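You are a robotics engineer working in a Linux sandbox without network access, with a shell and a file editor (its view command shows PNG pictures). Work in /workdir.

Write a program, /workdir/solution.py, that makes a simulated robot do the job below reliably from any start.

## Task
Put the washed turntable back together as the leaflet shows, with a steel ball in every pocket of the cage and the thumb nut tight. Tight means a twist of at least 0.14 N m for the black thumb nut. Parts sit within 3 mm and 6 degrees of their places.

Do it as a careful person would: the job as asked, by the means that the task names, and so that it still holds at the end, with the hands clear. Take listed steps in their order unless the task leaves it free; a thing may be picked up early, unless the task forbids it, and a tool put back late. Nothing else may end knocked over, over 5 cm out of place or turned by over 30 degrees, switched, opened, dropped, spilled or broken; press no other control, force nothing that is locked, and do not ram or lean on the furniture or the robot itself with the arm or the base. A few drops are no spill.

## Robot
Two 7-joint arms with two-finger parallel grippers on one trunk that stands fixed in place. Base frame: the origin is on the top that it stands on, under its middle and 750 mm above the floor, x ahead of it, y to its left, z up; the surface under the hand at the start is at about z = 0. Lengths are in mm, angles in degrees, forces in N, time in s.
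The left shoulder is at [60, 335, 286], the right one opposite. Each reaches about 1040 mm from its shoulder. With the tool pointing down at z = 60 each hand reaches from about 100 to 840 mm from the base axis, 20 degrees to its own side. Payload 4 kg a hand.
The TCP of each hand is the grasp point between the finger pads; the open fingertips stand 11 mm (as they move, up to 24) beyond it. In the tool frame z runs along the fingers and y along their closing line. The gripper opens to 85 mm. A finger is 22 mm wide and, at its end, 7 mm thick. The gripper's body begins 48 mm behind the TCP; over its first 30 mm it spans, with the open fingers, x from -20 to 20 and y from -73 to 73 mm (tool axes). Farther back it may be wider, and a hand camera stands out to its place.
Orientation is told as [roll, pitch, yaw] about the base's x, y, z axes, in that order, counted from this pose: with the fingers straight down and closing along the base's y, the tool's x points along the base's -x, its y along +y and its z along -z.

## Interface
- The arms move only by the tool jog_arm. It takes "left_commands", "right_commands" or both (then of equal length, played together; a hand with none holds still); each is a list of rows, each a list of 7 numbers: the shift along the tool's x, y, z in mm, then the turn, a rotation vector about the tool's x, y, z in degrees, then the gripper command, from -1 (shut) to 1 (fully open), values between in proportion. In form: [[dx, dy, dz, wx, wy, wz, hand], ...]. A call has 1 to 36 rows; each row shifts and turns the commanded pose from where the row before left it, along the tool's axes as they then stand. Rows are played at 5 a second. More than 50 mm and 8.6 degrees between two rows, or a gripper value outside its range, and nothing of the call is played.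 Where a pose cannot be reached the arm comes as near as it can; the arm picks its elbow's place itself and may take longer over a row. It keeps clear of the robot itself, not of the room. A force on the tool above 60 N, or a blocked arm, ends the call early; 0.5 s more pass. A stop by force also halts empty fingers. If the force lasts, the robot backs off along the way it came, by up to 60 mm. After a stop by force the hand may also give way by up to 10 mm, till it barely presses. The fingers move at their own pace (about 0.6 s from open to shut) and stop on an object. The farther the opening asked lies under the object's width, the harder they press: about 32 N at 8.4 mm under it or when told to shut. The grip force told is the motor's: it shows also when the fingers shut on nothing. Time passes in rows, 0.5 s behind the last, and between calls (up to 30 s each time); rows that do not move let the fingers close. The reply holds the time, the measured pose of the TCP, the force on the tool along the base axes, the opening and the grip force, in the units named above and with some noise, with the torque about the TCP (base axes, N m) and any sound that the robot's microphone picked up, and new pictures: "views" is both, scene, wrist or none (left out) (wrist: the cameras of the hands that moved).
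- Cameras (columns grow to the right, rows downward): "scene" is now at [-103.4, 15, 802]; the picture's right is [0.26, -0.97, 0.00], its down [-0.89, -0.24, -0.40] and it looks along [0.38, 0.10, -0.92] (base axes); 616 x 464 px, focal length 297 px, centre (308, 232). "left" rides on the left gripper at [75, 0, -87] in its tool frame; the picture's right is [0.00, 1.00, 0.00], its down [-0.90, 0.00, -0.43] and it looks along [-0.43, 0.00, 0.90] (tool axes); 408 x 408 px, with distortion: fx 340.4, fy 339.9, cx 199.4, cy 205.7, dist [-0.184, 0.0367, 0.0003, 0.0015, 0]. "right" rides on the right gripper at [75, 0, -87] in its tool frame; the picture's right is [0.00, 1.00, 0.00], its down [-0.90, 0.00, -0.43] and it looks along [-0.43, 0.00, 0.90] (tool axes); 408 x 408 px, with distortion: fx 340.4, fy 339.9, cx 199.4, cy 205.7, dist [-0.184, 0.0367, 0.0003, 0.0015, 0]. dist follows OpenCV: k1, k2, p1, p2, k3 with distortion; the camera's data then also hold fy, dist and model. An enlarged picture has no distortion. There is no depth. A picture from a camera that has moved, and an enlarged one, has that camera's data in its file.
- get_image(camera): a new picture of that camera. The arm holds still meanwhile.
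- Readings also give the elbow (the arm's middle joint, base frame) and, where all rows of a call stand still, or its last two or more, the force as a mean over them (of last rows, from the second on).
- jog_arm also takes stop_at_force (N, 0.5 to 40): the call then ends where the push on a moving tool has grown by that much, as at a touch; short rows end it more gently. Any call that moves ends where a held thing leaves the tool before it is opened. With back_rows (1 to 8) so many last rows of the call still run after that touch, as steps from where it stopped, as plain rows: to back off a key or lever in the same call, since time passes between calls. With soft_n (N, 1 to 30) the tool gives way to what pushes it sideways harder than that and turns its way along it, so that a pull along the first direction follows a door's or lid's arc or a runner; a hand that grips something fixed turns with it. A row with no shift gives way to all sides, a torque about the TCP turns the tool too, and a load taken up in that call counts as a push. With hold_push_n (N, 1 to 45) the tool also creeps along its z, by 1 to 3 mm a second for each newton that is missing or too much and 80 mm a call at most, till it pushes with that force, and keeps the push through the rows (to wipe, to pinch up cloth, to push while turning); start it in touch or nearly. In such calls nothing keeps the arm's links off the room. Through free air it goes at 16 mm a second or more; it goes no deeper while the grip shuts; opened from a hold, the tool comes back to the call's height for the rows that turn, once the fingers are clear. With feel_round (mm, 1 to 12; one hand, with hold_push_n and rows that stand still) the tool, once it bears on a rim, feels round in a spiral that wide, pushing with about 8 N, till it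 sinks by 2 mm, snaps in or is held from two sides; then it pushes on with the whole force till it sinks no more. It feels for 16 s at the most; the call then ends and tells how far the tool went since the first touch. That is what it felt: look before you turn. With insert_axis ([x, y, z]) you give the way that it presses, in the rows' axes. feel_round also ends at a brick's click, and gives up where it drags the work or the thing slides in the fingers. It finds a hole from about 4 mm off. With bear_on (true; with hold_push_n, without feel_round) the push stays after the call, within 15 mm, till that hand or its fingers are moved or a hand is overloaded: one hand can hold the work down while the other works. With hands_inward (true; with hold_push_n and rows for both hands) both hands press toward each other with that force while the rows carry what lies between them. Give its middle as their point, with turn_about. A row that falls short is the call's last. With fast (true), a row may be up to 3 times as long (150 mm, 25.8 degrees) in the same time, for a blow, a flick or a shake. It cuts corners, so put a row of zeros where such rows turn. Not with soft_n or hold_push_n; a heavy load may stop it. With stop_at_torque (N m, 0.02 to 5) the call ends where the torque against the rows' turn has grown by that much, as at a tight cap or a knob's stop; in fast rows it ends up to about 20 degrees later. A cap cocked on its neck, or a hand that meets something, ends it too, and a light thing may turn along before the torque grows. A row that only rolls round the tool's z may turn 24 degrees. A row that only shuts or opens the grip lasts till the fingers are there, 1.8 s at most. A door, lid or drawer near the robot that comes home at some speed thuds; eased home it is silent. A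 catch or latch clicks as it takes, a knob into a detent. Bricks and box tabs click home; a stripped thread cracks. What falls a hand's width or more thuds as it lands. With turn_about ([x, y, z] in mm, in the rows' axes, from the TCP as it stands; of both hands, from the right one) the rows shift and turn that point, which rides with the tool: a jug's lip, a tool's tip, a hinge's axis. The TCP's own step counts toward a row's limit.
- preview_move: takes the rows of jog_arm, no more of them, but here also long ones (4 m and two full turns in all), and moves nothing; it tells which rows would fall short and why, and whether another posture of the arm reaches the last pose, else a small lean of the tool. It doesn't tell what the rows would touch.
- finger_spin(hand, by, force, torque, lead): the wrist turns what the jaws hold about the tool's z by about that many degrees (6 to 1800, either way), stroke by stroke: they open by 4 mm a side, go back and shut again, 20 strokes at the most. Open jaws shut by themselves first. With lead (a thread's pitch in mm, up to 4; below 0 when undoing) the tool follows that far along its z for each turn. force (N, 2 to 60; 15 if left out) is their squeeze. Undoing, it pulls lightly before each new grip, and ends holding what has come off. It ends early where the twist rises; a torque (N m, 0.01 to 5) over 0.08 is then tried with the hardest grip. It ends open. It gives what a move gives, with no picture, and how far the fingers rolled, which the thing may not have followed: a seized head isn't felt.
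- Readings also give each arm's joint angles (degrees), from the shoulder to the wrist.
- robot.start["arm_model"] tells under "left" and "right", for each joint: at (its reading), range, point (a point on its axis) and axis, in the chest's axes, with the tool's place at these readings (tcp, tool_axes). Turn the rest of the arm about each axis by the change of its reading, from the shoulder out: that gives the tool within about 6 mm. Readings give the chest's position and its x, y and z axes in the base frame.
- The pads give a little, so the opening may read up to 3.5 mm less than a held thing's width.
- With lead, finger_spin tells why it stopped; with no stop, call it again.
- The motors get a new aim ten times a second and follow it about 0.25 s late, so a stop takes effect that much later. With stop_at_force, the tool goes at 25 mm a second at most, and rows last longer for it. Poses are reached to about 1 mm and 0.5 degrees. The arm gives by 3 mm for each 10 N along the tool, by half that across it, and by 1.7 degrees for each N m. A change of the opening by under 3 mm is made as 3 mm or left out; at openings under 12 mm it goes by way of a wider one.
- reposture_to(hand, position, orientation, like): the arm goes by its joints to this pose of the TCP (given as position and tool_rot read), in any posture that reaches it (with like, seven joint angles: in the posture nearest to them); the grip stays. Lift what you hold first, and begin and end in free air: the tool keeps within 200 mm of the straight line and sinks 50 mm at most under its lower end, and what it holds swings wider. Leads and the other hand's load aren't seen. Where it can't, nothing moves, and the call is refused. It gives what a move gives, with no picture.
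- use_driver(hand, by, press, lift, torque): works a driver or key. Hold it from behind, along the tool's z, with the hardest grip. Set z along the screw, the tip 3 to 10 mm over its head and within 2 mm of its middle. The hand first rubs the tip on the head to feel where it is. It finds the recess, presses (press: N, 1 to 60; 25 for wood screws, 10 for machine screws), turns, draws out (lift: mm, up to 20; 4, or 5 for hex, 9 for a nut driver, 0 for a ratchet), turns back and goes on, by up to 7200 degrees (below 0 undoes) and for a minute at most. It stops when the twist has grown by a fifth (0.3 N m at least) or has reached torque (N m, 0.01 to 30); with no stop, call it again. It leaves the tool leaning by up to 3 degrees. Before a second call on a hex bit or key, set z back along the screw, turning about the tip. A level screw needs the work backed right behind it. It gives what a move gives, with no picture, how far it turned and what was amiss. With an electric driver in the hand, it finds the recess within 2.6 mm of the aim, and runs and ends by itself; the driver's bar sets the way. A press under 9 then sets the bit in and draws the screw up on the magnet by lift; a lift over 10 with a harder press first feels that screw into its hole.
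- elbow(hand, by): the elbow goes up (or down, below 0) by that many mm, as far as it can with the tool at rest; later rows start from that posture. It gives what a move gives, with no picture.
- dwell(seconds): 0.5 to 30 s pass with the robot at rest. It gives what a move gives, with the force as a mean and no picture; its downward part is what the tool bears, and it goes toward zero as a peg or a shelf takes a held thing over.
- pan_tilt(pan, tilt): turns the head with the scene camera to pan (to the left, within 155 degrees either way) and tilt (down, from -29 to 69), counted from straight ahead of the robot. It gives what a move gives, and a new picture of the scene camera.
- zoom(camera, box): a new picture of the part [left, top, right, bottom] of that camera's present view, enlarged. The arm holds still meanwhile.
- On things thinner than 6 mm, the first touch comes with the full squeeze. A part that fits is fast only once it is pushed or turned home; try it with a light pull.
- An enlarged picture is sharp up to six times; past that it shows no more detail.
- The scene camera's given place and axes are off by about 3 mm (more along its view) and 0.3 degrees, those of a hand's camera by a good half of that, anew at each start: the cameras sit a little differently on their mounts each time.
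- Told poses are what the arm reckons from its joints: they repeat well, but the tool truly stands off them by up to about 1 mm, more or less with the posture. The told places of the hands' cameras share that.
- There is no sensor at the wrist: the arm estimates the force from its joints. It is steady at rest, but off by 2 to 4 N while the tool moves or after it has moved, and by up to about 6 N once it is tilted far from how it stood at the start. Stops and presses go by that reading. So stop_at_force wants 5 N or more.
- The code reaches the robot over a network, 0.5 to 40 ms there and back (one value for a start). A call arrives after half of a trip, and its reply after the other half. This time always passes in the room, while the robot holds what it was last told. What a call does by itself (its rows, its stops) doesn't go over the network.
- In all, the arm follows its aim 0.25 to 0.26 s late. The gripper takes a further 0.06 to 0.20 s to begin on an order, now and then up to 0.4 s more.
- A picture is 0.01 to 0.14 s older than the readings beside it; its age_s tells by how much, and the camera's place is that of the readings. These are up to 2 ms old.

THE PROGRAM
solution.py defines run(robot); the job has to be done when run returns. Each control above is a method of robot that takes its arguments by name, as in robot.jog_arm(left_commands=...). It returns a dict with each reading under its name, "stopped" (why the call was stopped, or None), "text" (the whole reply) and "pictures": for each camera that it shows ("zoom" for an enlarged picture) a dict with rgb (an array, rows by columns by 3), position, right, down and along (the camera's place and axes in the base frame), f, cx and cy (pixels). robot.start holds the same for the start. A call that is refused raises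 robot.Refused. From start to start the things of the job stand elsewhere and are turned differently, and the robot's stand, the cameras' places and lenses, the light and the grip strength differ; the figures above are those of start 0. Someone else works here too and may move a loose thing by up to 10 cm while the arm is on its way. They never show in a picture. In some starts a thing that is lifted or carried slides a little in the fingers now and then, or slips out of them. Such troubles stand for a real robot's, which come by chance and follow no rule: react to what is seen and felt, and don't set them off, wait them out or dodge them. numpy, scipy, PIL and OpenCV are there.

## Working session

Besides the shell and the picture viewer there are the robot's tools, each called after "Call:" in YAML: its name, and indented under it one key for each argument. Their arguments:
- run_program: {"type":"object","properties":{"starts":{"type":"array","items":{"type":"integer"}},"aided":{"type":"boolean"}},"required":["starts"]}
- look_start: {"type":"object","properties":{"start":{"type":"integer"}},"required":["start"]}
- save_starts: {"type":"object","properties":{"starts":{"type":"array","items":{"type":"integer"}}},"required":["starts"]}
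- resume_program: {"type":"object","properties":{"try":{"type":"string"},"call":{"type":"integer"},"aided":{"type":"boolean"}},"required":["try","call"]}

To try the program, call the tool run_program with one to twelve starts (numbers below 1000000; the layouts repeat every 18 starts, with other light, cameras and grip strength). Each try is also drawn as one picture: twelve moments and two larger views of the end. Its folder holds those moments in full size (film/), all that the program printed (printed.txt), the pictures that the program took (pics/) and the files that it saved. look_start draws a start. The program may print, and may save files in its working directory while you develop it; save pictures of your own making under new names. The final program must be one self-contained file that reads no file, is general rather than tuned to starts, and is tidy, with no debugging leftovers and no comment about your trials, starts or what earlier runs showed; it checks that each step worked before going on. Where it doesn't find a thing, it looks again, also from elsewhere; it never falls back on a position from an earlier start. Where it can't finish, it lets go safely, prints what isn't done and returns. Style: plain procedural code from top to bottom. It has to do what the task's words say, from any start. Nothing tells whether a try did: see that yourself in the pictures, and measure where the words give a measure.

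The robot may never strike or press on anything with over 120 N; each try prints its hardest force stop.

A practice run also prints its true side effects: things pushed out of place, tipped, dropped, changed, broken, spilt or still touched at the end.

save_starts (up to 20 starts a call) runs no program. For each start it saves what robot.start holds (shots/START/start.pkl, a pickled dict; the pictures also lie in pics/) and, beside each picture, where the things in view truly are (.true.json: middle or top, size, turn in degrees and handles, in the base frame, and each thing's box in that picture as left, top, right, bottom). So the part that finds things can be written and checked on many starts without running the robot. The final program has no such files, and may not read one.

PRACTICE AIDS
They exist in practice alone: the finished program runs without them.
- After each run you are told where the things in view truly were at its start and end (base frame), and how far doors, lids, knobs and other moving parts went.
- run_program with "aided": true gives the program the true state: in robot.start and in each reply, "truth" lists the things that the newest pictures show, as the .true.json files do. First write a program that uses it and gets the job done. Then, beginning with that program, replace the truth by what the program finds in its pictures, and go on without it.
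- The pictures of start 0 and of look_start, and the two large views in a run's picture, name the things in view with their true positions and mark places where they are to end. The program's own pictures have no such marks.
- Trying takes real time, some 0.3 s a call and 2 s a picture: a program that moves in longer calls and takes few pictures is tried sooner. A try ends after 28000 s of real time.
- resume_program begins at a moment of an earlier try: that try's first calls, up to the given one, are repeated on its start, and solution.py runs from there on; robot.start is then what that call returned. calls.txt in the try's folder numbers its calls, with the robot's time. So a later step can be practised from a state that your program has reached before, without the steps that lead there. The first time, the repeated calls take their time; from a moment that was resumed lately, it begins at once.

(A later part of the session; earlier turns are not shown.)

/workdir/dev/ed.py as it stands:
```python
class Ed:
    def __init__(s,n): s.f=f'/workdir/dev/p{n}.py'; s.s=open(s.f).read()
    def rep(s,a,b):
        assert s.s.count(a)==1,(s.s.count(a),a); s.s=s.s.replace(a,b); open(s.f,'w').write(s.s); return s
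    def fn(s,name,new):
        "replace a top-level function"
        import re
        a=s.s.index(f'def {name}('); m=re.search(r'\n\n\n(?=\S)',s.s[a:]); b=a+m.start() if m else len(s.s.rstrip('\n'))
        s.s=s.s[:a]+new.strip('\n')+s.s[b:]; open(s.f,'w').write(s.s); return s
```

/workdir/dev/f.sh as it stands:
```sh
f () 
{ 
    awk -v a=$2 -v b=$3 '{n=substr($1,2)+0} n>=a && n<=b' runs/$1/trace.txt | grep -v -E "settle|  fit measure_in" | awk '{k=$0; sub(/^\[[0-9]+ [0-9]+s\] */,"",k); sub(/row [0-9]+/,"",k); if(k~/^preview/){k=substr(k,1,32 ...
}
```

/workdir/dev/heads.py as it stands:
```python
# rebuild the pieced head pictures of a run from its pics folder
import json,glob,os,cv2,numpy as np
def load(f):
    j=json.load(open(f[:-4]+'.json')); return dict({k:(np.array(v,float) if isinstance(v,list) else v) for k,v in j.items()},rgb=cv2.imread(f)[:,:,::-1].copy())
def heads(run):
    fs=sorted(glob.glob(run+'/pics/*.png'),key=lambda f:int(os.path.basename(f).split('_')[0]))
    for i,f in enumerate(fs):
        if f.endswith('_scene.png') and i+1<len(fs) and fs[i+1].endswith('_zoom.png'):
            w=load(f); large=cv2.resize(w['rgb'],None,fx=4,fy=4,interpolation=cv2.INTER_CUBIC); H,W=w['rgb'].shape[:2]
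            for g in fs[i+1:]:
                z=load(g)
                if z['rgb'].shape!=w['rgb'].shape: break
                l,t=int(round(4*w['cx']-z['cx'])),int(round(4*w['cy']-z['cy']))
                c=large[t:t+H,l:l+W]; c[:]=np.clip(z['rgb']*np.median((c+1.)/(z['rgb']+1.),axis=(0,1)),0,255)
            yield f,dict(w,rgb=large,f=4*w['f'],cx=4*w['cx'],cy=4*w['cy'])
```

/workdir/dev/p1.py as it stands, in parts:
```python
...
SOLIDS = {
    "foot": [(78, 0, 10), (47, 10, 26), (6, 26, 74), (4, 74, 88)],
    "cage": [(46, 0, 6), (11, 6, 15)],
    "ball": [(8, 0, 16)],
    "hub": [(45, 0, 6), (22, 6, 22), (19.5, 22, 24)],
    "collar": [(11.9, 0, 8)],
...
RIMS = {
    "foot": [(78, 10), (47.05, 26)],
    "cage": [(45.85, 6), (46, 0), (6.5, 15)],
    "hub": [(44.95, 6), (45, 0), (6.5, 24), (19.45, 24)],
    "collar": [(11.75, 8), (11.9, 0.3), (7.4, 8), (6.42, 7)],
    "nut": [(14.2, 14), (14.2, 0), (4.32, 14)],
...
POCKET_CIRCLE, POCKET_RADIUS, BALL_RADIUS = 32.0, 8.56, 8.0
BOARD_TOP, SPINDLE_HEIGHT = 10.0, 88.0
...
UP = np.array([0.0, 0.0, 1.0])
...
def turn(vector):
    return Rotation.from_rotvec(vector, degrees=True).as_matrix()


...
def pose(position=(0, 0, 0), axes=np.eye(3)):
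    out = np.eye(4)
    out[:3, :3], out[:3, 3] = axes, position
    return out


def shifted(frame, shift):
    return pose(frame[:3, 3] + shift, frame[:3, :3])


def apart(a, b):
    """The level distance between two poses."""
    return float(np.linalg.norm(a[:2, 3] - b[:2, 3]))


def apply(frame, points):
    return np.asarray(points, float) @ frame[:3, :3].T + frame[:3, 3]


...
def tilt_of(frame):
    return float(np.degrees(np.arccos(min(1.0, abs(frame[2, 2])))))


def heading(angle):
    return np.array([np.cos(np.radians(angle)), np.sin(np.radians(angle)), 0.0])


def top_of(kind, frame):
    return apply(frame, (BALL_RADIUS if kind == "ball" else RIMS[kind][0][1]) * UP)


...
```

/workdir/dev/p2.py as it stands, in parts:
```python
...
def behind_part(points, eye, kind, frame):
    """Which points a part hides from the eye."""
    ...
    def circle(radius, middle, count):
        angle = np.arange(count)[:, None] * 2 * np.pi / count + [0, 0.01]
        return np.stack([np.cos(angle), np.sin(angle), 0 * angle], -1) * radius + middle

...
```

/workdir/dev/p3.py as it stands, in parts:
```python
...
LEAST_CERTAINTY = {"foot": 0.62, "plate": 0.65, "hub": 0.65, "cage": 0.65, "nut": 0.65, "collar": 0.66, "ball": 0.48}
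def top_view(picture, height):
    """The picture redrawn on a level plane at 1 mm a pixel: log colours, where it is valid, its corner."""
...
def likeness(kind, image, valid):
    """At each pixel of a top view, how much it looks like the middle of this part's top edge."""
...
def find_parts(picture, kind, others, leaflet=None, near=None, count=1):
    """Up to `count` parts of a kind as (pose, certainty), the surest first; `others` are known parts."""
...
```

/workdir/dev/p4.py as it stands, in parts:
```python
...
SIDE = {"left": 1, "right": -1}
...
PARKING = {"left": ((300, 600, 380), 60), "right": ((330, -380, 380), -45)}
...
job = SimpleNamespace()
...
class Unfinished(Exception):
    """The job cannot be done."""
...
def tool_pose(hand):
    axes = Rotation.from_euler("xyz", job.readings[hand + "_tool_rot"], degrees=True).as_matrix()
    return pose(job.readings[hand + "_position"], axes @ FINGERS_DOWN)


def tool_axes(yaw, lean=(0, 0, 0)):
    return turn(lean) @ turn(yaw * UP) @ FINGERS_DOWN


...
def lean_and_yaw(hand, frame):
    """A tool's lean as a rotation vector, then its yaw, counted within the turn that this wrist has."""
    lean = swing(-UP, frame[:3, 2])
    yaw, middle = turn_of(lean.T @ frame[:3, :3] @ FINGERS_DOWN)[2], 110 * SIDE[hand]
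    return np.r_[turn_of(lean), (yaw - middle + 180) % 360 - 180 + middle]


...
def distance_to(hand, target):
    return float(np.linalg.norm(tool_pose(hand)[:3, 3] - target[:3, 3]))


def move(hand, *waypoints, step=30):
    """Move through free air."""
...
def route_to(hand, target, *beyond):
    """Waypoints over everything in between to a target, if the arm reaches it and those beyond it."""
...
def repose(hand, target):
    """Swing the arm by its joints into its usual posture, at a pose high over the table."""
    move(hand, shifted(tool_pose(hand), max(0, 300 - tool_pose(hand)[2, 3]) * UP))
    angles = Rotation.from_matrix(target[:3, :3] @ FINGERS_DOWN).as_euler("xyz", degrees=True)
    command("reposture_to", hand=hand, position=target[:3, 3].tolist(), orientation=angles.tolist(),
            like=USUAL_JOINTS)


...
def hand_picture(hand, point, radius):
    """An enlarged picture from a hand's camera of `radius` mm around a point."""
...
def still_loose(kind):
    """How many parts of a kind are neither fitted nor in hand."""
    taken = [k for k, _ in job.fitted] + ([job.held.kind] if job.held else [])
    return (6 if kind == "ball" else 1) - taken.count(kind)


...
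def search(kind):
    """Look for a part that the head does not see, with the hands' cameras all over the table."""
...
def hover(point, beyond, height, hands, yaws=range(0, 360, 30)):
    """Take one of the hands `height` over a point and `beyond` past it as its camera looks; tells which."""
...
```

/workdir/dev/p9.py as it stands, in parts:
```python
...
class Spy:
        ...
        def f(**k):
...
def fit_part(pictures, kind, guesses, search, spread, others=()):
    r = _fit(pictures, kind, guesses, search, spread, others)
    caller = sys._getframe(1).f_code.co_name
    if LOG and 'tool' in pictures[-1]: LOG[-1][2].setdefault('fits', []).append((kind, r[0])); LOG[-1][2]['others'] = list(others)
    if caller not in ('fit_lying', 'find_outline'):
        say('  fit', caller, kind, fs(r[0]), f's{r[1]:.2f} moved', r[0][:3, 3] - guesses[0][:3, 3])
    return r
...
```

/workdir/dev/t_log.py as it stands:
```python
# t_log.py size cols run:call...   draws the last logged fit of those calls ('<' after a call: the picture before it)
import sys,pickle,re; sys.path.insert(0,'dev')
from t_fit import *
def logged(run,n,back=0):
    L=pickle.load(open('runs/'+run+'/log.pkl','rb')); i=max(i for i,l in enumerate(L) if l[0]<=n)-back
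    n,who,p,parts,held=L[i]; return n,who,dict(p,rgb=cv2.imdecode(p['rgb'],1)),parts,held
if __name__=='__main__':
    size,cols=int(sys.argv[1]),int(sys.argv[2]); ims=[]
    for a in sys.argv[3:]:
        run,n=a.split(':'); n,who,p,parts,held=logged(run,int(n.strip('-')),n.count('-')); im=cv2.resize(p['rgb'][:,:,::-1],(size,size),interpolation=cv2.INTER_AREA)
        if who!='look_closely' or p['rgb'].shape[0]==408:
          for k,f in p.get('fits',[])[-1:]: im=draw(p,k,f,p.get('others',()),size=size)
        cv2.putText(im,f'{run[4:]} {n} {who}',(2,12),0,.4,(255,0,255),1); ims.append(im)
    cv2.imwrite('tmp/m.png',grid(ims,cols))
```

```bash
cd /workdir && . dev/f.sh; f 023_start21 135 240 190 | grep -v "fit_foot\|choose"; python3 dev/t_log.py 300 4 023_start21:134 023_start21:157 023_start21:158 023_start21:168 023_start21:185 023_start21:236 023_start21:272 023_start21:452
```

```text
[136 142s]     reposture_to STOP  []
[144 154s] look_closely ball [425.8 310.1  10. ] t0.0 moved [-0.4 -2.1  0. ]
[149 159s] feel_to left 0.6 err [-0.4 -0.5  0.6] left [425.4, 309.6, 36.9] [-0.3, 0.1, 45.3] F[-0.8, 0.8, 2.4] T[-0.1, -0.11, 0.18] gap 28.7/0.1 J[-19, 39, -30, 121, 38, 30, 95]
[150 160s]   closed 16.1 20.7 [-0.9, 0.7, 2.5]
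[152 162s] measure_in_hand ball [-1.  -0.1 27. ] axis [ 0.1 -0.3] gap 16.1
[152 162s] pick CHECKPOINT 152 pick('ball',)
[156 164s] measure_in_hand ball [ 7.3  0.4 31.5] axis [ 0.1 -0.3] gap 16.1
[158 164s]   fit measure_cage cage [356.8 144.   35.8] t0.1 s0.90 moved [ 0.7 -0.4 -0.2]
[161 169s] feel_to left 1.0 err [ 0.6 -0.2  1. ] left [334.0, 151.7, 68.8] [0.1, -0.1, -19.5] F[-1.3, 0.0, 5.2] T[-0.01, -0.27, 0.04] gap 16.1/20.8 J[-2, 37, -49, 126, 49, 38, 117]
[168 174s]   fit measure_cage cage [356.5 144.   36.1] t0.1 s0.90 moved [ 0.8 -0.5  0.1]
[168 174s] inspect 3 fitted CHECKPOINT 168 inspect
[180 180s] survey foot [355.7 144.5  10. ] plate[463.3 498.9  10. ] t0.0 hub[315.3 -23.1  10. ] t0.0 nut[ 255.7 -193.2   10. ] t0.0 collar[ 282.  -132.2   10. ] t0.0 ball[198.6  63.8  10. ] 
[185 188s]   fit measure_cage cage [356.4 144.   36.1] t0.1 s0.89 moved [ 0.6 -0.4  0.1]
[185 188s] inspect 3 fitted CHECKPOINT 185 inspect
[195 201s] look_closely ball [198.9  64.4  10. ] t0.0 moved [0.3 0.6 0. ]
[199 206s] feel_to left -0.8 err [-0.2  0.3 -0.8] right [198.7, 64.7, 35.5] [-0.2, 0.0, -45.2] F[0.3, -1.0, -0.4] T[0.24, 0.0, -0.02] gap 28.7/0.0 J[-79, -49, -127, 110, -53, 49, 115]
[200 207s]   closed 16.1 20.7 [0.3, -0.8, -0.2]
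[202 208s] measure_in_hand ball [-0.7 -0.1 26.1] axis [-0.  -0.2] gap 16.1
[202 208s] pick CHECKPOINT 202 pick('ball',)
[206 210s] measure_in_hand ball [-0.7 -0.1 26.1] axis [-0.  -0.2] gap 16.1
[208 210s]   fit measure_cage cage [355.5 144.   35.9] t0.3 s0.85 moved [ 0.6 -0.4 -0.1]
[214 215s]     jog_arm STOP stopped in row 4 (right hand): FORCE []
[214 217s] feel_to left 11.6 err [-0.4  0.3 11.6] right [324.3, 155.3, 79.4] [0.3, 0.1, -19.1] F[-0.5, -0.8, -1.3] T[0.25, -0.08, 0.04] gap 16.1/21.1 J[-96, -54, -131, 81, -43, 64, 132]
[217 222s] feel_to left 0.3 err [ 0.3 -0.1  0.3] right [199.0, 64.7, 36.1] [0.1, 0.0, -45.0] F[-1.6, -2.1, -1.9] T[0.21, -0.17, 0.08] gap 16.1/21.0 J[-78, -50, -126, 110, -54, 50, 116]
[219 224s] put_back ok
[221 226s]     reposture_to STOP  []
[231 231s] survey foot [354.9 144.4  10. ] plate[463.3 498.9  10. ] t0.0 hub[315.3 -23.   10. ] t0.0 nut[ 255.7 -193.1   10. ] t0.0 collar[ 282.  -132.2   10. ] t0.0 ball[198.8  65.1  10. ] 
[236 240s]   fit measure_cage cage [356.7 143.8  36. ] t0.2 s0.89 moved [ 0.7 -0.5  0. ]
[236 240s] inspect 3 fitted CHECKPOINT 236 inspect
```

View /workdir/tmp/m.png

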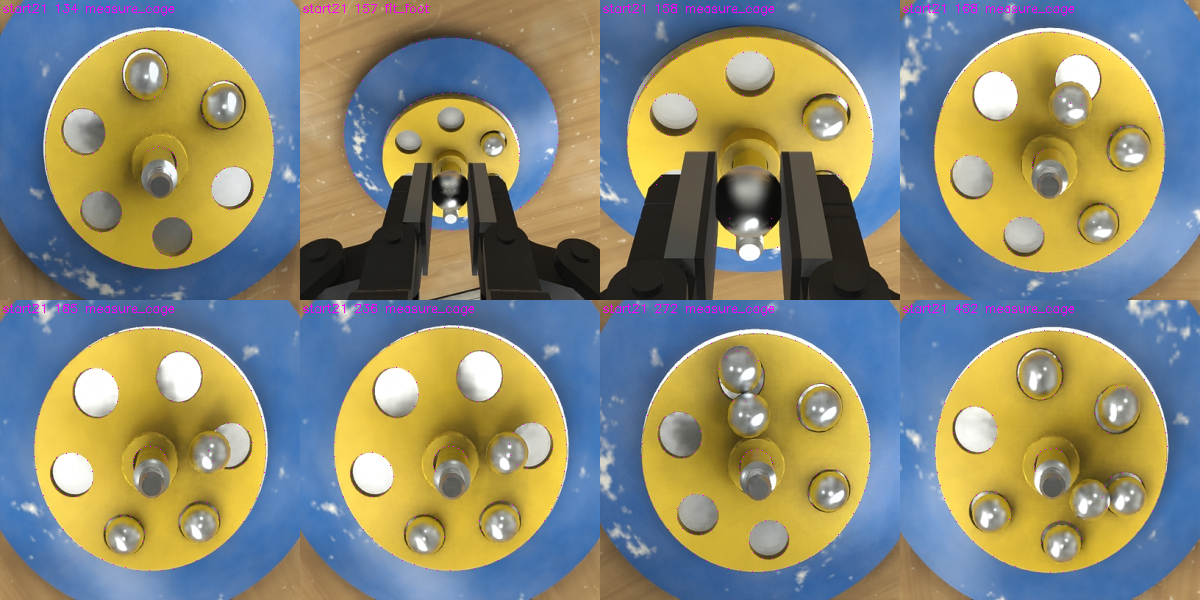

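```bash
cd /workdir && cat > dev/t_inhand.py <<'E'
import re,glob,sys,numpy as np
rows={}
for d in sorted(sum([glob.glob(f'runs/{r}_start*') for r in sys.argv[1:]],[])):
    L=open(d+'/trace.txt').read().split('\n'); seq=[]; sup=[]
    for l in L:
        m=re.search(r'fit measure_in_hand \w+ .* s(-?[\d.]+) moved',l)
        if m: sup.append(float(m[1]))
        m=re.match(r'\[(\d+) .*\] measure_in_hand (\w+) \[(.*?)\] axis \[(.*?)\]',l)
        if m: seq.append((int(m[1]),m[2],np.array(m[3].split(),float),np.array(m[4].split(),float),sup)); sup=[]
        if re.search(r'\] pick CHECK',l): seq[-1]+=('first',)
    for a,b in zip(seq,seq[1:]):
        if len(a)==6 and len(b)==5:
            rows.setdefault(a[1],[]).append((b[2]-a[2],a[4][0],b[4][0]))
            if np.abs(b[2]-a[2]).max()>1.3 or np.abs(b[3]-a[3]).max()>3 or min(a[4][0],b[4][0])<.55: print(d[5:],b[0],a[1],a[2],b[2],a[3],b[3],a[4],b[4])
for k,v in rows.items(): print(k,len(v),'sd',np.std([x[0] for x in v],0).round(2),'sup1',np.percentile([x[1] for x in v],[0,10,50]).round(2),'sup2',np.percentile([x[2] for x in v],[0,10,50]).round(2))
E
python3 dev/t_inhand.py 021 022 023 | cut -c1-170
```

```text
021_start3 64 cage [ 1.5  1.1 34.2] [ 1.4 -0.3 33.7] [-11.7  -0.2] [-11.8  -0.1] [0.92] [0.92]
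021_start4 152 ball [ 3.4  0.3 26.5] [ 4.3  0.2 25. ] [-0.2  0.2] [-0.2  0.2] [0.88] [0.88]
021_start5 127 ball [-0.1  0.1 27.4] [ 0.   0.1 25.4] [0.2 0.1] [0.2 0.1] [0.92] [0.93]
021_start5 228 ball [-0.9  0.1 26.8] [-2.2 -0.4 25.3] [-0.1  0. ] [-0.1  0. ] [0.86] [0.92]
021_start6 64 cage [ 2.7 -0.1 33.9] [ 4.4  0.4 33.2] [-12.4   0.6] [-12.    0.8] [0.9] [0.87]
022_start10 92 ball [-1.4  0.5 28.8] [-1.4  0.5 28.8] [ 0.  -0.1] [ 0.  -0.1] [0.49, 0.49] [0.37, 0.37]
022_start10 125 ball [-0.4  0.6 27.3] [ 4.6  0.  33. ] [0.1 0.2] [0.1 0.2] [0.48, 0.48] [0.4, 0.47]
022_start10 158 ball [-0.  -0.  27.1] [ 4.6  0.9 32.8] [0.  0.2] [-0.   0.2] [0.45, 0.45] [0.36, 0.46]
022_start10 193 ball [-0.1 -0.  27.5] [-0.1 -0.  27.5] [0.4 0.1] [0.4 0.1] [0.43, 0.43] [0.37, 0.43]
022_start10 229 ball [-2.4  0.1 28.2] [-2.4  0.1 28.2] [ 0.2 -0.1] [ 0.2 -0.1] [0.47, 0.48] [0.26, 0.4]
022_start10 263 ball [ 0.3  0.1 27.4] [ 0.3  0.1 27.4] [-0.  -0.4] [-0.  -0.4] [0.37, 0.37] [0.44, 0.44]
022_start11 97 ball [-2.2  0.  30.2] [-3.3  0.2 30.7] [-0.1 -0.3] [-0.1 -0.3] [0.48, 0.5] [0.45, 0.45]
022_start11 130 ball [-0.3  0.  26.7] [-0.3  0.  26.7] [-0.1 -0.2] [-0.1 -0.2] [0.42, 0.42] [0.41, 0.44]
022_start11 163 ball [ 0. -0. 27.] [ 0. -0. 27.] [-0.   0.2] [-0.   0.2] [0.44, 0.44] [0.44, 0.44]
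022_start11 197 ball [ 3.9  0.  29.6] [ 7.1  0.6 32.5] [-0.1  0.1] [-0.1  0.1] [0.47, 0.51] [0.44, 0.51]
022_start11 230 ball [-0.7 -0.  28.6] [-0.7 -0.  28.6] [-0.2 -0.2] [-0.2 -0.2] [0.47, 0.47] [0.39, 0.39]
022_start11 261 ball [ 0.2 -0.3 27.9] [ 0.2 -0.3 27.9] [ 0.1 -0.1] [ 0.1 -0.1] [0.5, 0.5] [0.43, 0.43]
022_start12 95 ball [-0.5  0.6 26.7] [-0.1 -0.8 27.1] [0.  0.1] [-0.   0.1] [0.51, 0.51] [0.48, 0.48]
022_start12 129 ball [-0.7  0.  26.1] [-0.7  0.  26.1] [-0. -0.] [-0. -0.] [0.45, 0.45] [0.45, 0.45]
022_start12 164 ball [-0.2 -0.  26.1] [-0.2 -0.  26.1] [-0.1  0.1] [-0.1  0.1] [0.52, 0.52] [0.41, 0.4]
022_start12 194 ball [-0.2  0.4 26.5] [ 0.1 -0.7 26.8] [0.4 0. ] [0.4 0. ] [0.5, 0.5] [0.48, 0.48]
022_start12 229 ball [-0.1 -0.  27.1] [-0.2  0.9 28. ] [0.4 0.1] [0.4 0.1] [0.42, 0.42] [0.46, 0.46]
022_start12 264 ball [-0.1 -0.  26.4] [-0.1 -0.  26.4] [0.2 0.1] [0.2 0.1] [0.43, 0.44] [0.4, 0.4]
022_start13 92 ball [ 0.3 -0.  26.2] [ 0.3 -0.  26.2] [-0.1  0.1] [-0.1  0.1] [0.44, 0.44] [0.43, 0.43]
022_start13 123 ball [-0.4 -0.  26.1] [-0.4 -0.  26.1] [-0.1  0.2] [-0.1  0.2] [0.42, 0.43] [0.4, 0.4]
022_start13 156 ball [ 0.4  0.  26. ] [-0.  -0.1 26.1] [-0.2 -0. ] [-0.2 -0. ] [0.43, 0.43] [0.46, 0.46]
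022_start13 189 ball [ 0.6  0.  28. ] [ 0.6  0.  28. ] [-0.1 -0.3] [-0.1 -0.3] [0.43, 0.43] [0.42, 0.42]
022_start13 220 ball [-0.6  0.  26.7] [-0.6  0.  26.7] [ 0.1 -0. ] [ 0.1 -0. ] [0.37, 0.39] [0.42, 0.42]
022_start13 255 ball [-1.2  0.1 27.5] [-1.2  0.1 27.5] [-0.2  0. ] [-0.2  0. ] [0.53, 0.53] [0.36, 0.37]
022_start14 93 ball [-0.4 -0.  25.9] [ 0.3 -0.6 26.2] [-0.   0.1] [-0.   0.1] [0.45, 0.45] [0.52, 0.52]
022_start14 125 ball [ 0.3  0.1 26.1] [ 0.3  0.1 26.1] [-0.3 -0.4] [-0.3 -0.4] [0.4, 0.4] [0.45, 0.45]
022_start14 160 ball [-0.3  0.6 27.4] [-0.3  0.6 27.4] [0.1 0. ] [0.1 0. ] [0.54, 0.54] [0.34, 0.32]
022_start14 200 ball [ 0.2  0.  26.2] [ 0.2  0.  26.2] [-0. -0.] [-0. -0.] [0.42, 0.45] [0.42, 0.42]
022_start14 233 ball [ 0.2 -0.  25.6] [ 0.2 -0.  25.6] [-0.2  0.2] [-0.2  0.2] [0.37, 0.39] [0.41, 0.41]
022_start14 263 ball [ 5.6  1.  25.6] [ 5.1  0.4 25.9] [ 0.1 -0.2] [ 0.1 -0.2] [0.49, 0.49] [0.54, 0.54]
022_start16 95 ball [-0.3  0.6 26.3] [-0.6  1.  26.1] [0.1 0.1] [0.1 0.1] [0.48, 0.48] [0.49, 0.49]
022_start16 133 ball [-1.6 -0.5 28.4] [-1.6 -0.5 28.4] [0.2 0.1] [0.2 0.1] [0.48, 0.5] [0.38, 0.38]
022_start16 168 ball [-0.1  0.  26.6] [-0.1  0.  26.6] [ 0.3 -0. ] [ 0.3 -0. ] [0.44, 0.44] [0.37, 0.37]
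022_start16 198 ball [-0.3 -0.  27.5] [ 0.6  0.7 26.9] [0.1 0.2] [0.1 0.2] [0.44, 0.44] [0.45, 0.45]
022_start16 228 ball [ 0.   0.  26.9] [ 0.   0.  26.9] [ 0.1 -0. ] [ 0.1 -0. ] [0.43, 0.43] [0.41, 0.41]
022_start16 264 ball [-1.6  0.  27.8] [-1.6  0.  27.8] [ 0.4 -0.1] [ 0.4 -0.1] [0.35, 0.37] [0.4, 0.4]
022_start17 93 ball [-5.  -0.7 29.2] [-5.  -0.7 29.2] [ 0. -0.] [ 0. -0.] [0.43, 0.46] [0.36, 0.38]
022_start17 126 ball [-1.  -0.7 27.5] [-1.  -0.7 27.5] [0.  0.4] [0.  0.4] [0.5, 0.5] [0.39, 0.37]
022_start17 160 ball [ 0.  -0.6 27.6] [ 0.  -0.6 27.6] [-0.  0.] [-0.  0.] [0.5, 0.5] [0.34, 0.34]
022_start17 194 ball [ 0.  -0.6 25.6] [-0.5 -0.9 25.3] [ 0.1 -0.2] [ 0.1 -0.2] [0.5, 0.5] [0.47, 0.47]
022_start17 227 ball [ 0.5 -0.5 25.8] [ 0.5 -0.5 25.8] [-0.3 -0. ] [-0.3 -0. ] [0.47, 0.47] [0.42, 0.42]
022_start17 260 ball [ 0.5 -0.7 26.1] [ 0.5 -0.7 26.1] [-0.1 -0.1] [-0.1 -0.1] [0.5, 0.5] [0.4, 0.4]
022_start9 150 ball [-0.6  0.3 27.5] [ 0.3  0.6 26.6] [ 0.3 -0.1] [ 0.3 -0.1] [0.51, 0.51] [0.46, 0.46]
022_start9 185 ball [-1.7 -0.1 28.4] [-1.7 -0.1 28.4] [0. 0.] [0. 0.] [0.41, 0.45] [0.35, 0.41]
022_start9 220 ball [-0.6  0.1 26.2] [-0.6  0.1 26.2] [ 0.1 -0.4] [ 0.1 -0.4] [0.37, 0.37] [0.35, 0.36]
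022_start9 254 ball [-0.6 -0.  27. ] [-2.3 -0.6 28.9] [-0.  0.] [0. 0.] [0.39, 0.41] [0.44, 0.45]
022_start9 287 ball [-0.3  0.1 26.7] [-0.3  0.1 26.7] [-0.3 -0. ] [-0.3 -0. ] [0.49, 0.49] [0.43, 0.43]
022_start9 320 ball [ 0.4 -0.  27. ] [ 0.4 -0.  27. ] [-0.2  0.1] [-0.2  0.1] [0.47, 0.47] [0.42, 0.42]
023_start18 141 ball [ 0.5  0.  26.2] [ 1.5  0.3 26.5] [-0.1 -0.2] [-0.1 -0.2] [0.37, 0.37] [0.47, 0.47]
023_start18 177 ball [-1.4  0.2 27.8] [-1.4  0.2 27.8] [-0.4 -0.1] [-0.4 -0.1] [0.46, 0.46] [0.45, 0.45]
023_start18 213 ball [-0.3  0.3 27.3] [-0.3  0.3 27.3] [0.1 0.6] [0.1 0.6] [0.46, 0.46] [0.23, 0.34]
023_start18 249 ball [-0.   0.6 26.3] [-0.1  0.2 26.1] [0.2 0.4] [0.2 0.4] [0.46, 0.46] [0.47, 0.47]
023_start18 279 ball [ 0.5  0.  27. ] [ 0.9  0.3 26.9] [ 0.1 -0. ] [ 0.1 -0. ] [0.42, 0.43] [0.48, 0.48]
023_start21 92 ball [-0.6  0.  26.4] [-1.4  0.3 26.6] [0.3 0.2] [0.3 0.2] [0.48, 0.48] [0.47, 0.47]
023_start21 122 ball [-0.4 -0.  26.8] [-2.6  0.2 29. ] [0.3 0.2] [0.3 0.2] [0.44, 0.44] [0.46, 0.48]
023_start21 156 ball [-1.  -0.1 27. ] [ 7.3  0.4 31.5] [ 0.1 -0.3] [ 0.1 -0.3] [0.46, 0.46] [0.43, 0.52]
023_start21 206 ball [-0.7 -0.1 26.1] [-0.7 -0.1 26.1] [-0.  -0.2] [-0.  -0.2] [0.53, 0.53] [0.45, 0.45]
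023_start21 257 ball [-0.5  0.  26.2] [-0.2 -0.1 26. ] [ 0.  -0.2] [ 0.  -0.2] [0.43, 0.43] [0.48, 0.48]
023_start21 308 ball [-0.7 -0.4 26.6] [-0.7 -0.4 26.6] [-0.   0.1] [-0.   0.1] [0.5, 0.5] [0.38, 0.38]
023_start21 356 ball [-0.8  0.  26.6] [-0.8  0.  26.6] [-0.  0.] [-0.  0.] [0.52, 0.52] [0.45, 0.45]
023_start21 404 ball [-0.4 -0.2 26.6] [ 8.5 -1.4 32.8] [ 0.4 -0.3] [ 0.4 -0.3] [0.46, 0.46] [0.43, 0.48]
023_start21 438 ball [ 0. -0. 27.] [ 0.5 -0.4 26.4] [0. 0.] [0. 0.] [0.42, 0.42] [0.45, 0.45]
023_start27 93 ball [-1.9  0.8 28.2] [-1.9  0.8 28.2] [-0.2  0.1] [-0.2  0.1] [0.42, 0.46] [0.4, 0.4]
023_start27 127 ball [ 0.   0.  26.5] [ 0.   0.  26.5] [ 0.1 -0. ] [ 0.1 -0. ] [0.37, 0.39] [0.36, 0.36]
023_start27 208 ball [-0.7  0.7 28.3] [-0.7  0.7 28.3] [-0.1  0.1] [-0.1  0.1] [0.38, 0.47] [0.44, 0.44]
023_start27 243 ball [ 0.5 -0.  26.4] [ 0.5 -0.  26.4] [-0.3 -0.1] [-0.3 -0.1] [0.45, 0.45] [0.45, 0.45]
023_start27 277 ball [ 0.8  0.  26.1] [ 0.8  0.  26.1] [-0.3 -0.1] [-0.3 -0.1] [0.44, 0.44] [0.38, 0.38]
023_start35 132 ball [-0.5 -0.2 26.9] [-0.5 -0.2 26.9] [-0.1 -0.2] [-0.1 -0.2] [0.48, 0.48] [0.45, 0.45]
023_start35 165 ball [ 0.3  0.  26.6] [ 0.3  0.  26.6] [-0.3 -0.3] [-0.3 -0.3] [0.4, 0.4] [0.41, 0.42]
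023_start35 201 ball [-0.8 -0.2 28.1] [-0.8 -0.2 28.1] [-0.3 -0.1] [-0.3 -0.1] [0.48, 0.51] [0.37, 0.43]
023_start35 274 ball [-0.2 -0.2 26.9] [-1.1  0.2 26.9] [-0.3  0. ] [-0.3  0. ] [0.45, 0.45] [0.47, 0.47]
023_start35 304 ball [-0.2 -0.  26.6] [-0.2 -0.  26.6] [-0.1  0.1] [-0.1  0.1] [0.42, 0.42] [0.4, 0.4]
023_start35 340 ball [-0.3 -0.5 27.3] [ 0.1 -0.4 26.8] [-0.1 -0.2] [-0.1 -0.2] [0.5, 0.5] [0.47, 0.47]
cage 20 sd [0.63 0.55 0.27] sup1 [0.9  0.92 0.96] sup2 [0.87 0.88 0.91]
ball 121 sd [1.39 0.42 1.16] sup1 [0.35 0.42 0.5 ] sup2 [0.23 0.37 0.47]
hub 17 sd [0.2  0.34 0.22] sup1 [0.88 0.88 0.91] sup2 [0.77 0.79 0.82]
collar 17 sd [0.25 0.27 0.19] sup1 [0.85 0.89 0.92] sup2 [0.88 0.91 0.94]
nut 16 sd [0.31 0.31 0.25] sup1 [0.86 0.88 0.9 ] sup2 [0.8  0.82 0.86]
```

```bash
cd /workdir && . dev/f.sh; f 023_start22 60 135 200 | grep -v "fit_foot\|preview" | head -24; for s in 18 27 35; do grep -h "DROPPED" runs/023_start$s/trace.txt; done; grep -A3 "DROPPED ball4" runs/023_start35/trace.txt | cut -c1-100;  grep "survey" runs/023_start35/trace.txt | sed 's/.*collar/collar/' | cut -c1-250 | sed -n 3p; n=$(grep look_closely runs/023_start22/trace.txt | tail -1 | cut -d' ' -f1 | tr -d '['); python3 dev/t_log.py 400 3 023_start22:$n- 023_start22:$n 023_start35:460
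```

```text
[61 73s] DROPPED cage at [294.6 194.5  92.4] from foot 80
[62 74s] move SETBACK the right arm was stopped: injected loss
[62 74s] LOST cage right [291.9, 196.4, 124.5] [4.5, -5.4, -89.3] F[1.4, -1.0, 3.8] T[0.26, 0.29, -0.08] gap 12.8/0.0 J[58, 50, -24, 68, 25, 71, 7]
[65 76s] put_back ok
[80 83s] survey foot [356.3 143.5  10. ] plate[370.9 457.8  10. ] t0.0 hub[441.6 -50.6  10. ] t0.0 cage[283.8 210.6  12. ] t12.5 nut[ 186.  -151.7    2.8] t11.5 collar[206.6 -14.1   1.5] t19.9 ball[ 2
[81 83s] choose left [378.8 182.5 175. ] [ 0.  0.  0. 60.]
[85 94s]   fit measure_cage cage [355.  144.3  35.9] t0.2 s0.51 moved [-0.3 -0.8 -0.1]
[85 94s] inspect 0 fitted CHECKPOINT 85 inspect
[88 99s] choose right [283.8 210.6  43.3] [  0.   0.   0. -45.]
[89 99s] choose right [241.4 168.2 153.3] [  0.   0.   0. -45.]
[95 108s] look_closely cage [280.  208.6  10. ] t0.0 moved [-3.8 -2.  -2. ]
[96 108s] choose right [280.  208.6  41.4] [  0.  -0.   0. -45.]
[99 112s]     jog_arm STOP stopped in row 8 (right hand): FORCE []
[99 114s] feel_to left 9.0 err [0.1 0.7 8.9] right [280.1, 209.3, 50.3] [0.1, 0.0, -44.6] F[2.3, -0.1, 1.1] T[0.12, 0.33, 0.03] gap 35.7/0.0 J[53, 55, -29, 74, 28, 57, 49]
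[100 115s] pick SETBACK the fingers met something on their way to the cage
[115 122s] survey foot [355.3 145.1  10. ] plate[370.9 457.8  10. ] t0.0 hub[441.6 -50.6  10. ] t0.0 cage[284.6 211.3   8.6] t13.1 nut[ 186.1 -151.7    2.8] t11.1 collar[206.6 -14.    1.8] t20.2 ball[
[116 122s] choose left [377.8 184.  175. ] [ 0.  0.  0. 60.]
[120 133s]   fit measure_cage cage [355.1 144.2  36. ] t0.3 s0.54 moved [-0.3 -0.7 -0. ]
[120 133s] inspect 0 fitted CHECKPOINT 120 inspect
[123 138s] choose right [284.6 211.3  41.4] [   0.    0.    0. -225.]
[124 138s] choose right [242.2 168.9 151.4] [   0.    0.    0. -225.]
[130 147s] look_closely cage [279.  211.4  11.9] t10.3 moved [-5.6  0.1  3.4]
[131 147s] choose right [273.7 213.   42.8] [  -2.9   -9.9    0.  -225. ]
[134 151s]     jog_arm STOP stopped in row 8 (right hand): FORCE []
[97 112s] DROPPED ball1 at [ 452.7 -132.    59.6] from foot 201
[162 164s] DROPPED ball3 at [323.5 154.  113.2] from foot 33
[60 72s] DROPPED cage at [271.4 260.2  59.4] from foot 135
[233 249s] DROPPED ball4 at [239.9  47.2  46.7] from foot 211
[440 436s] DROPPED nut at [371.1 157.5 105.2] from foot 41
[233 249s] DROPPED ball4 at [239.9  47.2  46.7] from foot 211
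[234 251s] move SETBACK the right arm was stopped: injected loss
[234 251s] LOST ball right [242.0, 50.6, 76.8] [0.0, -0.2, -47.0] F[-0.9, -1.4, 1.3] T[0.08, -0.2, 0
[237 253s] put_back ok
collar[ 311.6 -205.7   10. ] t0.0 ball[240.5  46.5  10. ] t0.0 ball[ 506.6 -130.4   10. ] t0.0 ball[ 270.  -119.5   10. ] t0.0 CHECKPOINT 249 survey
```

View /workdir/tmp/m.png

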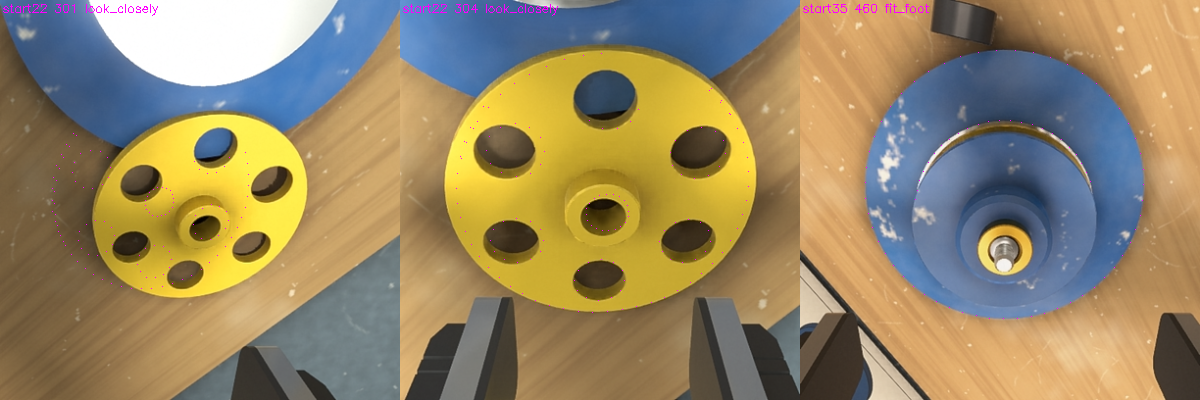

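```bash
cd /workdir
python3 - <<'E'
import sys; sys.path.insert(0,'dev')
from ed import Ed
e=Ed(1)
e.rep('''    "ball": [(8, 0, 16)],
''','''    "ball": [(8, 0, 16)],
    "held ball": [(8, 0, 16)],
''')
e.rep('''BOARD_TOP, SPINDLE_HEIGHT = 10.0, 88.0
''','''BOARD_TOP, SPINDLE_HEIGHT = 10.0, 88.0
GROUND = (0.0, BOARD_TOP)
''')
e=Ed(2)
e.rep('''    if kind == "ball":  # its outline, and the horizon that it mirrors
''','''    if "ball" in kind:  # its outline and, unless the fingers shade it, the horizon that it mirrors
''')
e.rep('''        return np.concatenate([apply(facing, circle(BALL_RADIUS - 0.06, 0, 90)), horizon])
''','''        outline = apply(facing, circle(BALL_RADIUS - 0.06, 0, 90))
        return np.concatenate([outline, horizon]) if kind == "ball" else outline
''')
e.fn('lying_guesses','''
def lying_guesses(kind, eye, seen_at, levels, tilts):
    """Ways in which a part whose top was seen at this point may lie with its lowest edge on one of the levels."""
    height, guesses = top_of(kind, np.eye(4))[2], []
    for level, tilt in product(levels, tilts):
        for azimuth in range(0, 360, 30) if tilt else [0]:
            axes = turn(tilt * heading(azimuth))
            rise = SOLIDS[kind][0][0] * np.sin(np.radians(tilt)) + height * axes[2, 2]
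            top = eye + (seen_at - eye) * (level + rise - eye[2]) / (seen_at[2] - eye[2])
            guesses += [pose(top - height * axes[:, 2], axes @ turn(spin * UP))
                        for spin in (range(0, 60, 10) if kind == "cage" else [0])]
    return guesses
''')
e.fn('fit_lying','''
def fit_lying(pictures, kind, seen_at, levels, others):
    """The pose of a loose part and its edge support; it counts as flat unless a slant fits better."""
    eye, spin = pictures[0]["position"], 20 if kind == "cage" else 0.01
    frame, support = fit_part(pictures, kind, lying_guesses(kind, eye, seen_at, levels, [0]), 4,
                              (20, 20, 0.3, 0.1, 0.1, spin), others)
    if kind != "ball":
        tilts = {"cage": (8, 18), "hub": (8, 18), "collar": (12, 25, 38), "nut": (12, 25, 38)}.get(kind, ())
        aslant, better = fit_part(pictures, kind, lying_guesses(kind, eye, seen_at, levels, tilts) + [frame], 4,
                                  (20, 20, 4, 15, 15, spin), others)
        if better > support + 0.03 and tilt_of(aslant) > (1.5 if SOLIDS[kind][0][0] > 20 else 5):
            return aslant, better
    return frame, support
''')
e=Ed(3)
e.rep('''def find_parts(picture, kind, others, leaflet=None, near=None, count=1):''','''def find_parts(picture, kind, others, leaflet=None, near=None, count=1, levels=GROUND):''')
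e.rep('''    height = BOARD_TOP / 2 + (BALL_RADIUS if kind == "ball" else RIMS[kind][0][1])
''','''    height = np.mean(levels) + top_of(kind, np.eye(4))[2]
''')
e.rep('''        free &= np.linalg.norm(points[:, :2] - frame[:2, 3], axis=1) > SOLIDS[other][0][0] + 2
        free &= ~behind_part(points, picture["position"], other, frame)
''','''        free &= ~behind_part(points, picture["position"], other, frame)
        for radius, bottom, top in SOLIDS[other]:
            if frame[2, 3] + bottom < height and frame[2, 3] + top > min(levels) + 2:
                free &= np.linalg.norm(points[:, :2] - frame[:2, 3], axis=1) > radius + 2
''')
e.rep("fit_lying([piece], kind, point, 4, others)","fit_lying([piece], kind, point, levels, others)")
e=Ed(4)
e.fn('park','''
def in_usual_posture(hand):
    """Whether neither shoulder nor wrist is flipped, and the wrist is not wound up by a turn."""
    joints = job.readings[hand + "_joint angles"]
    return min(joints[1], joints[5], joints[6] + SIDE[hand] * lean_and_yaw(hand, tool_pose(hand))[3]) > 0


def park(hand):
    """Take a hand out of the head's view and out of the other hand's way, its arm in the usual posture."""
    position, yaw = PARKING[hand]
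    target = pose(position, tool_axes(yaw))
    if distance_to(hand, target) > 15 and job.readings[hand + "_joint angles"][1] > 0:
        route = route_to(hand, target)
        if route:
            move(hand, *route, step=45)
    if distance_to(hand, target) > 15 or not in_usual_posture(hand):
        repose(hand, target)
''')
e.rep('''    if tilt_of(frame) > 1:
        return frame
    sight = top_of(kind, frame) - eye
    places = [shifted(frame, sight * (level - frame[2, 3]) / sight[2]) for level in (0, BOARD_TOP)]
''','''    if tilt_of(frame) > 1 or levels_under(kind, frame) != GROUND:
        return frame
    sight = top_of(kind, frame) - eye
    places = [shifted(frame, sight * (level - frame[2, 3]) / sight[2]) for level in GROUND]
''')
e.rep('''def at_rest(''','''def levels_under(kind, frame):
    """The heights that may bear a part seen in this pose: table and board, or the top of another part."""
    lowest = frame[2, 3] - SOLIDS[kind][0][0] * np.sin(np.radians(tilt_of(frame)))
    return GROUND if lowest < BOARD_TOP + 4 else (lowest,)


def at_rest(''')
e.fn('search','''
def search(kind):
    """Look with the hands' cameras for a part that the head does not see: on the others, then all over the table."""
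    spots = [(frame[:3, 3] + top * UP, radius, (frame[2, 3] + top,))
             for other, frame in known_parts() for radius, _, top in SOLIDS[other] if radius > 40]
    spots += [(np.array([x, y, BOARD_TOP]), 130, GROUND) for y, x in product(range(-340, 600, 170), (460, 290, 120))]
    for spot, radius, levels in spots:
        try:
            hand = hover(spot, 20, 170, SIDE)
        except Setback:
            continue
        picture = hand_picture(hand, spot, 1.6 * radius)
        for frame, _ in find_parts(picture, kind, known_parts(), job.leaflet, (spot, radius), 3, levels):
            if not was_mistaken(kind, frame):
                return at_rest(kind, frame, picture["position"])
    raise Unfinished(f"no {kind} can be found")
''')
e.rep('''def survey():''','''def was_mistaken(kind, frame):
    """Whether a closer look has found no such part at this place."""
    return any(kind == k and apart(frame, wrong) < 5 for k, wrong in job.mistaken)


def survey():''')
e.rep('''            mistaken = [frame for k, frame in job.mistaken if k == kind]
            found = find_parts(picture, kind, known_parts(), job.leaflet, count=still_loose(kind) + len(mistaken))
''','''            found = find_parts(picture, kind, known_parts(), job.leaflet, count=still_loose(kind) + len(job.mistaken))
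''')
e.rep('''            found = [frame for frame in found if all(apart(frame, wrong) > 5 for wrong in mistaken)]
            job.loose += [(kind, frame) for frame in found[:still_loose(kind)]]
''','''            job.loose += [(kind, frame) for frame in found if not was_mistaken(kind, frame)][:still_loose(kind)]
''')
e=Ed(5)
e.rep('''    found = find_parts(first, kind, known_parts(), near=(expected[:3, 3], 30))
''','''    levels = levels_under(kind, expected)
    found = find_parts(first, kind, known_parts(), near=(expected[:3, 3], 30), levels=levels)
''')
e.rep("fit_lying([first, second], kind, top_of(kind, frame), 4, known_parts())","fit_lying([first, second], kind, top_of(kind, frame), levels, known_parts())")
e.rep('''    tilt, spin = (0.01 if kind == "ball" else 4), (20 if kind == "cage" else 0.01)
    frame, support = fit_part([picture], kind, [expected], 4, (2, 2, 2, tilt, tilt, spin))
''','''    model, tilt = ("held ball", 0.01) if kind == "ball" else (kind, 4)
    spread = (2, 2, 2, tilt, tilt, 20 if kind == "cage" else 0.01)
    frame, support = fit_part([picture], model, [expected], 4, spread)
''')
e.rep('''        again = fit_part([picture], kind, guesses, 7, (2, 2, 2, tilt, tilt, spin))
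        frame, support = max((frame, support), again, key=lambda fit: fit[1])
    if support > 0.45:
''','''        frame, support = fit_part([picture], model, guesses, 7, spread)
    if support > 0.6:
''')
E
python3 dev/build.py final
cat > dev/t_stray.py <<'E'
import sys; sys.path.insert(0,'dev')
from t_log import *
exec(open('dev/p3.py').read())
np.set_printoptions(precision=1,suppress=True)
LEAST_CERTAINTY['ball']=0.2
for run,n in [('023_start21',168),('023_start21',185),('023_start21',236),('023_start21',452),('023_start21',134),('023_start35',230),('023_start27',230),('023_start18',200)]:
    L=pickle.load(open('runs/'+run+'/log.pkl','rb')); n=max(l[0] for l in L if l[0]<=n and l[1]=='measure_cage' and not l[4])
    n,who,p,parts,held=logged(run,n); foot=parts[0][1]; cage=parts[1][1]
    pk=apply(cage,[32*heading(60*i) for i in range(6)])
    r=find_parts(p,'ball',parts,None,(foot[:3,3],46),4,(42,))
    print(run,n,[(round(float(np.linalg.norm(pk[:,:2]-f[:2,3],axis=1).min()),1),round(float(c),2)) for f,c in r])
E
python3 dev/t_stray.py
```

```text
built 1469 lines; long: []
023_start21 168 [(2.5, 0.9), (1.9, 0.87), (1.1, 0.82), (2.6, 0.57)]
023_start21 185 [(1.9, 0.87), (0.4, 0.85), (1.5, 0.82), (1.4, 0.61)]
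023_start21 236 [(1.9, 0.88), (1.3, 0.82), (0.5, 0.81), (1.5, 0.63)]
023_start21 452 [(0.1, 0.89), (0.9, 0.87), (14.9, 0.72)]
023_start21 134 [(1.1, 0.91), (2.0, 0.88), (2.0, 0.88), (1.1, 0.82)]
023_start35 214 [(1.6, 0.86), (1.3, 0.86), (2.4, 0.82), (2.5, 0.8)]
023_start27 220 [(0.8, 0.91), (2.7, 0.88), (2.5, 0.86), (1.2, 0.83)]
023_start18 192 [(2.0, 0.9), (1.4, 0.86), (1.7, 0.82), (1.1, 0.77)]
```

```bash
cd /workdir && python3 - <<'E'
import sys; sys.path.insert(0,'dev')
from ed import Ed
Ed(1).rep('''def top_of(''','''def pockets_of(cage):
    return apply(cage, [POCKET_CIRCLE * heading(60 * i) for i in range(6)])


def top_of(''')
Ed(2).rep('''        circles += [circle(POCKET_RADIUS, POCKET_CIRCLE * heading(60 * i) + 6 * UP, 24) for i in range(6)]''',
'''        circles += [circle(POCKET_RADIUS, pocket + 6 * UP, 24) for pocket in pockets_of(np.eye(4))]''')
Ed(5).rep('''    return apply(job.foot @ job.fitted[0][1], [POCKET_CIRCLE * heading(60 * i) for i in range(6)])''','''    return pockets_of(job.foot @ job.fitted[0][1])''')
Ed(3).rep('''                free &= np.linalg.norm(points[:, :2] - frame[:2, 3], axis=1) > radius + 2
''','''                free &= np.linalg.norm(points[:, :2] - frame[:2, 3], axis=1) > radius + 2
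        for pocket in pockets_of(frame) if other == "cage" else []:  # an empty pocket looks much like a ball
            free &= np.linalg.norm(points[:, :2] - pocket[:2], axis=1) > POCKET_RADIUS
''')
E
python3 dev/t_stray.py; cat dev/t_head.py | head -30
```

```text
023_start21 168 []
023_start21 185 []
023_start21 236 []
023_start21 452 [(14.9, 0.72)]
023_start21 134 []
023_start35 214 []
023_start27 220 []
023_start18 192 []
# certainty of true and false candidates in the first head picture of each run (truth: data/s<layout>.pkl; balls by later picks)
import sys,pickle,re; sys.path.insert(0,'dev')
from heads import *
exec(''.join(open(f'dev/p{i}.py').read() for i in (1,2,3)))
LEAST_CERTAINTY={k:0 for k in LEAST_CERTAINTY}; kinds=sys.argv[1].split(',')
for run in sys.argv[2:]:
    f,p=next(heads(run)); b,_=find_outline(p,'board',np.r_[TABLE_AREA.mean(0),0]); p['position']=p['position']-b[2,3]*UP
    l,_=find_outline(p,'leaflet',apply(b,[200,0,0])); parts=[]; out=[]
    for k in ('foot','plate','hub','cage','nut','collar','ball'):
        n=6 if k=='ball' else 1; r=find_parts(p,k,parts,None if k=='foot' else l,count=n+(k in kinds)); parts+=[(k,f) for f,_ in r[:n]]
        if k in kinds: out.append(f"{k} {r[n-1][1]:.2f}/{r[n][1] if len(r)>n else 0:.2f}")
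    print(run[5:],' '.join(out),flush=True)
```

```bash
cd /workdir && cat > tmp/t1.py <<'E'
import sys; sys.path.insert(0,'dev')
from t_log import *
exec(open('dev/p3.py').read())
ims=[]
for n in (168,185,452):
    n,who,p,parts,held=logged('023_start21',n); foot=parts[0][1]
    im,valid,c=top_view(p,50); s=likeness('ball',im,valid)*valid
    x,y=(foot[:2,3]-c).astype(int); a=(np.exp(im[y-50:y+50,x-50:x+50])-20).clip(0,255).astype(np.uint8)[:,:,::-1]; b=s[y-50:y+50,x-50:x+50]
    ims+=[cv2.resize(a,(200,200)),cv2.resize(cv2.applyColorMap((b*255).clip(0,255).astype(np.uint8),cv2.COLORMAP_JET),(200,200))]
cv2.imwrite('tmp/m.png',np.hstack(ims))
E
python3 tmp/t1.py
```

```text
(no output)
```

View /workdir/tmp/m.png

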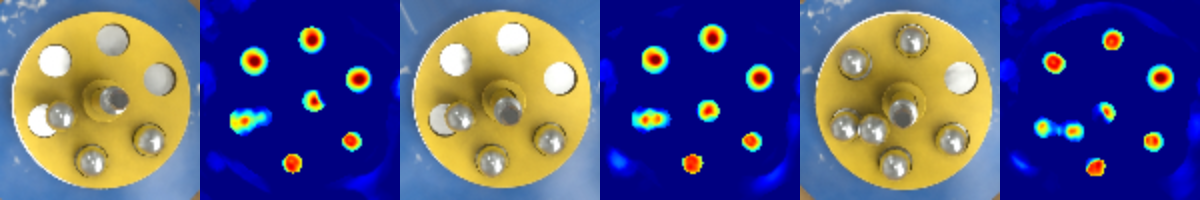

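```bash
cd /workdir && python3 - <<'E'
import sys; sys.path.insert(0,'dev')
from ed import Ed
e=Ed(3)
e.rep('''        for pocket in pockets_of(frame) if other == "cage" else []:  # an empty pocket looks much like a ball
            free &= np.linalg.norm(points[:, :2] - pocket[:2], axis=1) > POCKET_RADIUS
''','')
e.rep('''    score = likeness(kind, image, valid) * valid
''','''    score = likeness(kind, image, valid) * valid
    holes = [pocket for other, frame in others if other == "cage" for pocket in pockets_of(frame)]
    for hole in holes:  # an empty pocket looks much like a ball
        cv2.circle(score, np.rint(hole[:2] - corner).astype(int).tolist(), round(POCKET_RADIUS), 0, -1)
''')
e.rep('''        found.append((frame, (support + like) / 2))
''','''        if all(apart(frame, pose(hole)) > 7 for hole in holes):
            found.append((frame, (support + like) / 2))
''')
E
python3 dev/t_stray.py; python3 dev/t_head.py hub,cage,nut,collar,ball runs/023_start1* runs/023_start2[0129] runs/023_start3*
```

```text
023_start21 168 [(8.7, 0.63)]
023_start21 185 [(8.6, 0.63)]
023_start21 236 [(10.4, 0.74)]
023_start21 452 [(14.9, 0.72)]
023_start21 134 []
023_start35 214 []
023_start27 220 []
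023_start18 192 []
023_start18 hub 0.97/0.00 cage 0.97/0.28 nut 0.94/0.74 collar 0.97/0.56 ball 0.70/0.39
023_start20 hub 0.96/0.26 cage 0.94/0.29 nut 0.76/0.58 collar 0.92/0.54 ball 0.64/0.38
023_start21 hub 0.96/0.00 cage 0.90/0.33 nut 0.92/0.53 collar 0.90/0.54 ball 0.70/0.33
023_start22 hub 0.96/0.00 cage 0.94/0.27 nut 0.77/0.54 collar 0.96/0.52 ball 0.69/0.41
023_start29 hub 0.95/0.32 cage 0.95/0.27 nut 0.90/0.55 collar 0.87/0.53 ball 0.55/0.46
023_start33 hub 0.96/0.31 cage 0.91/0.32 nut 0.95/0.54 collar 0.91/0.54 ball 0.66/0.38
023_start35 hub 0.97/0.00 cage 0.97/0.31 nut 0.92/0.52 collar 0.87/0.50 ball 0.59/0.41
```

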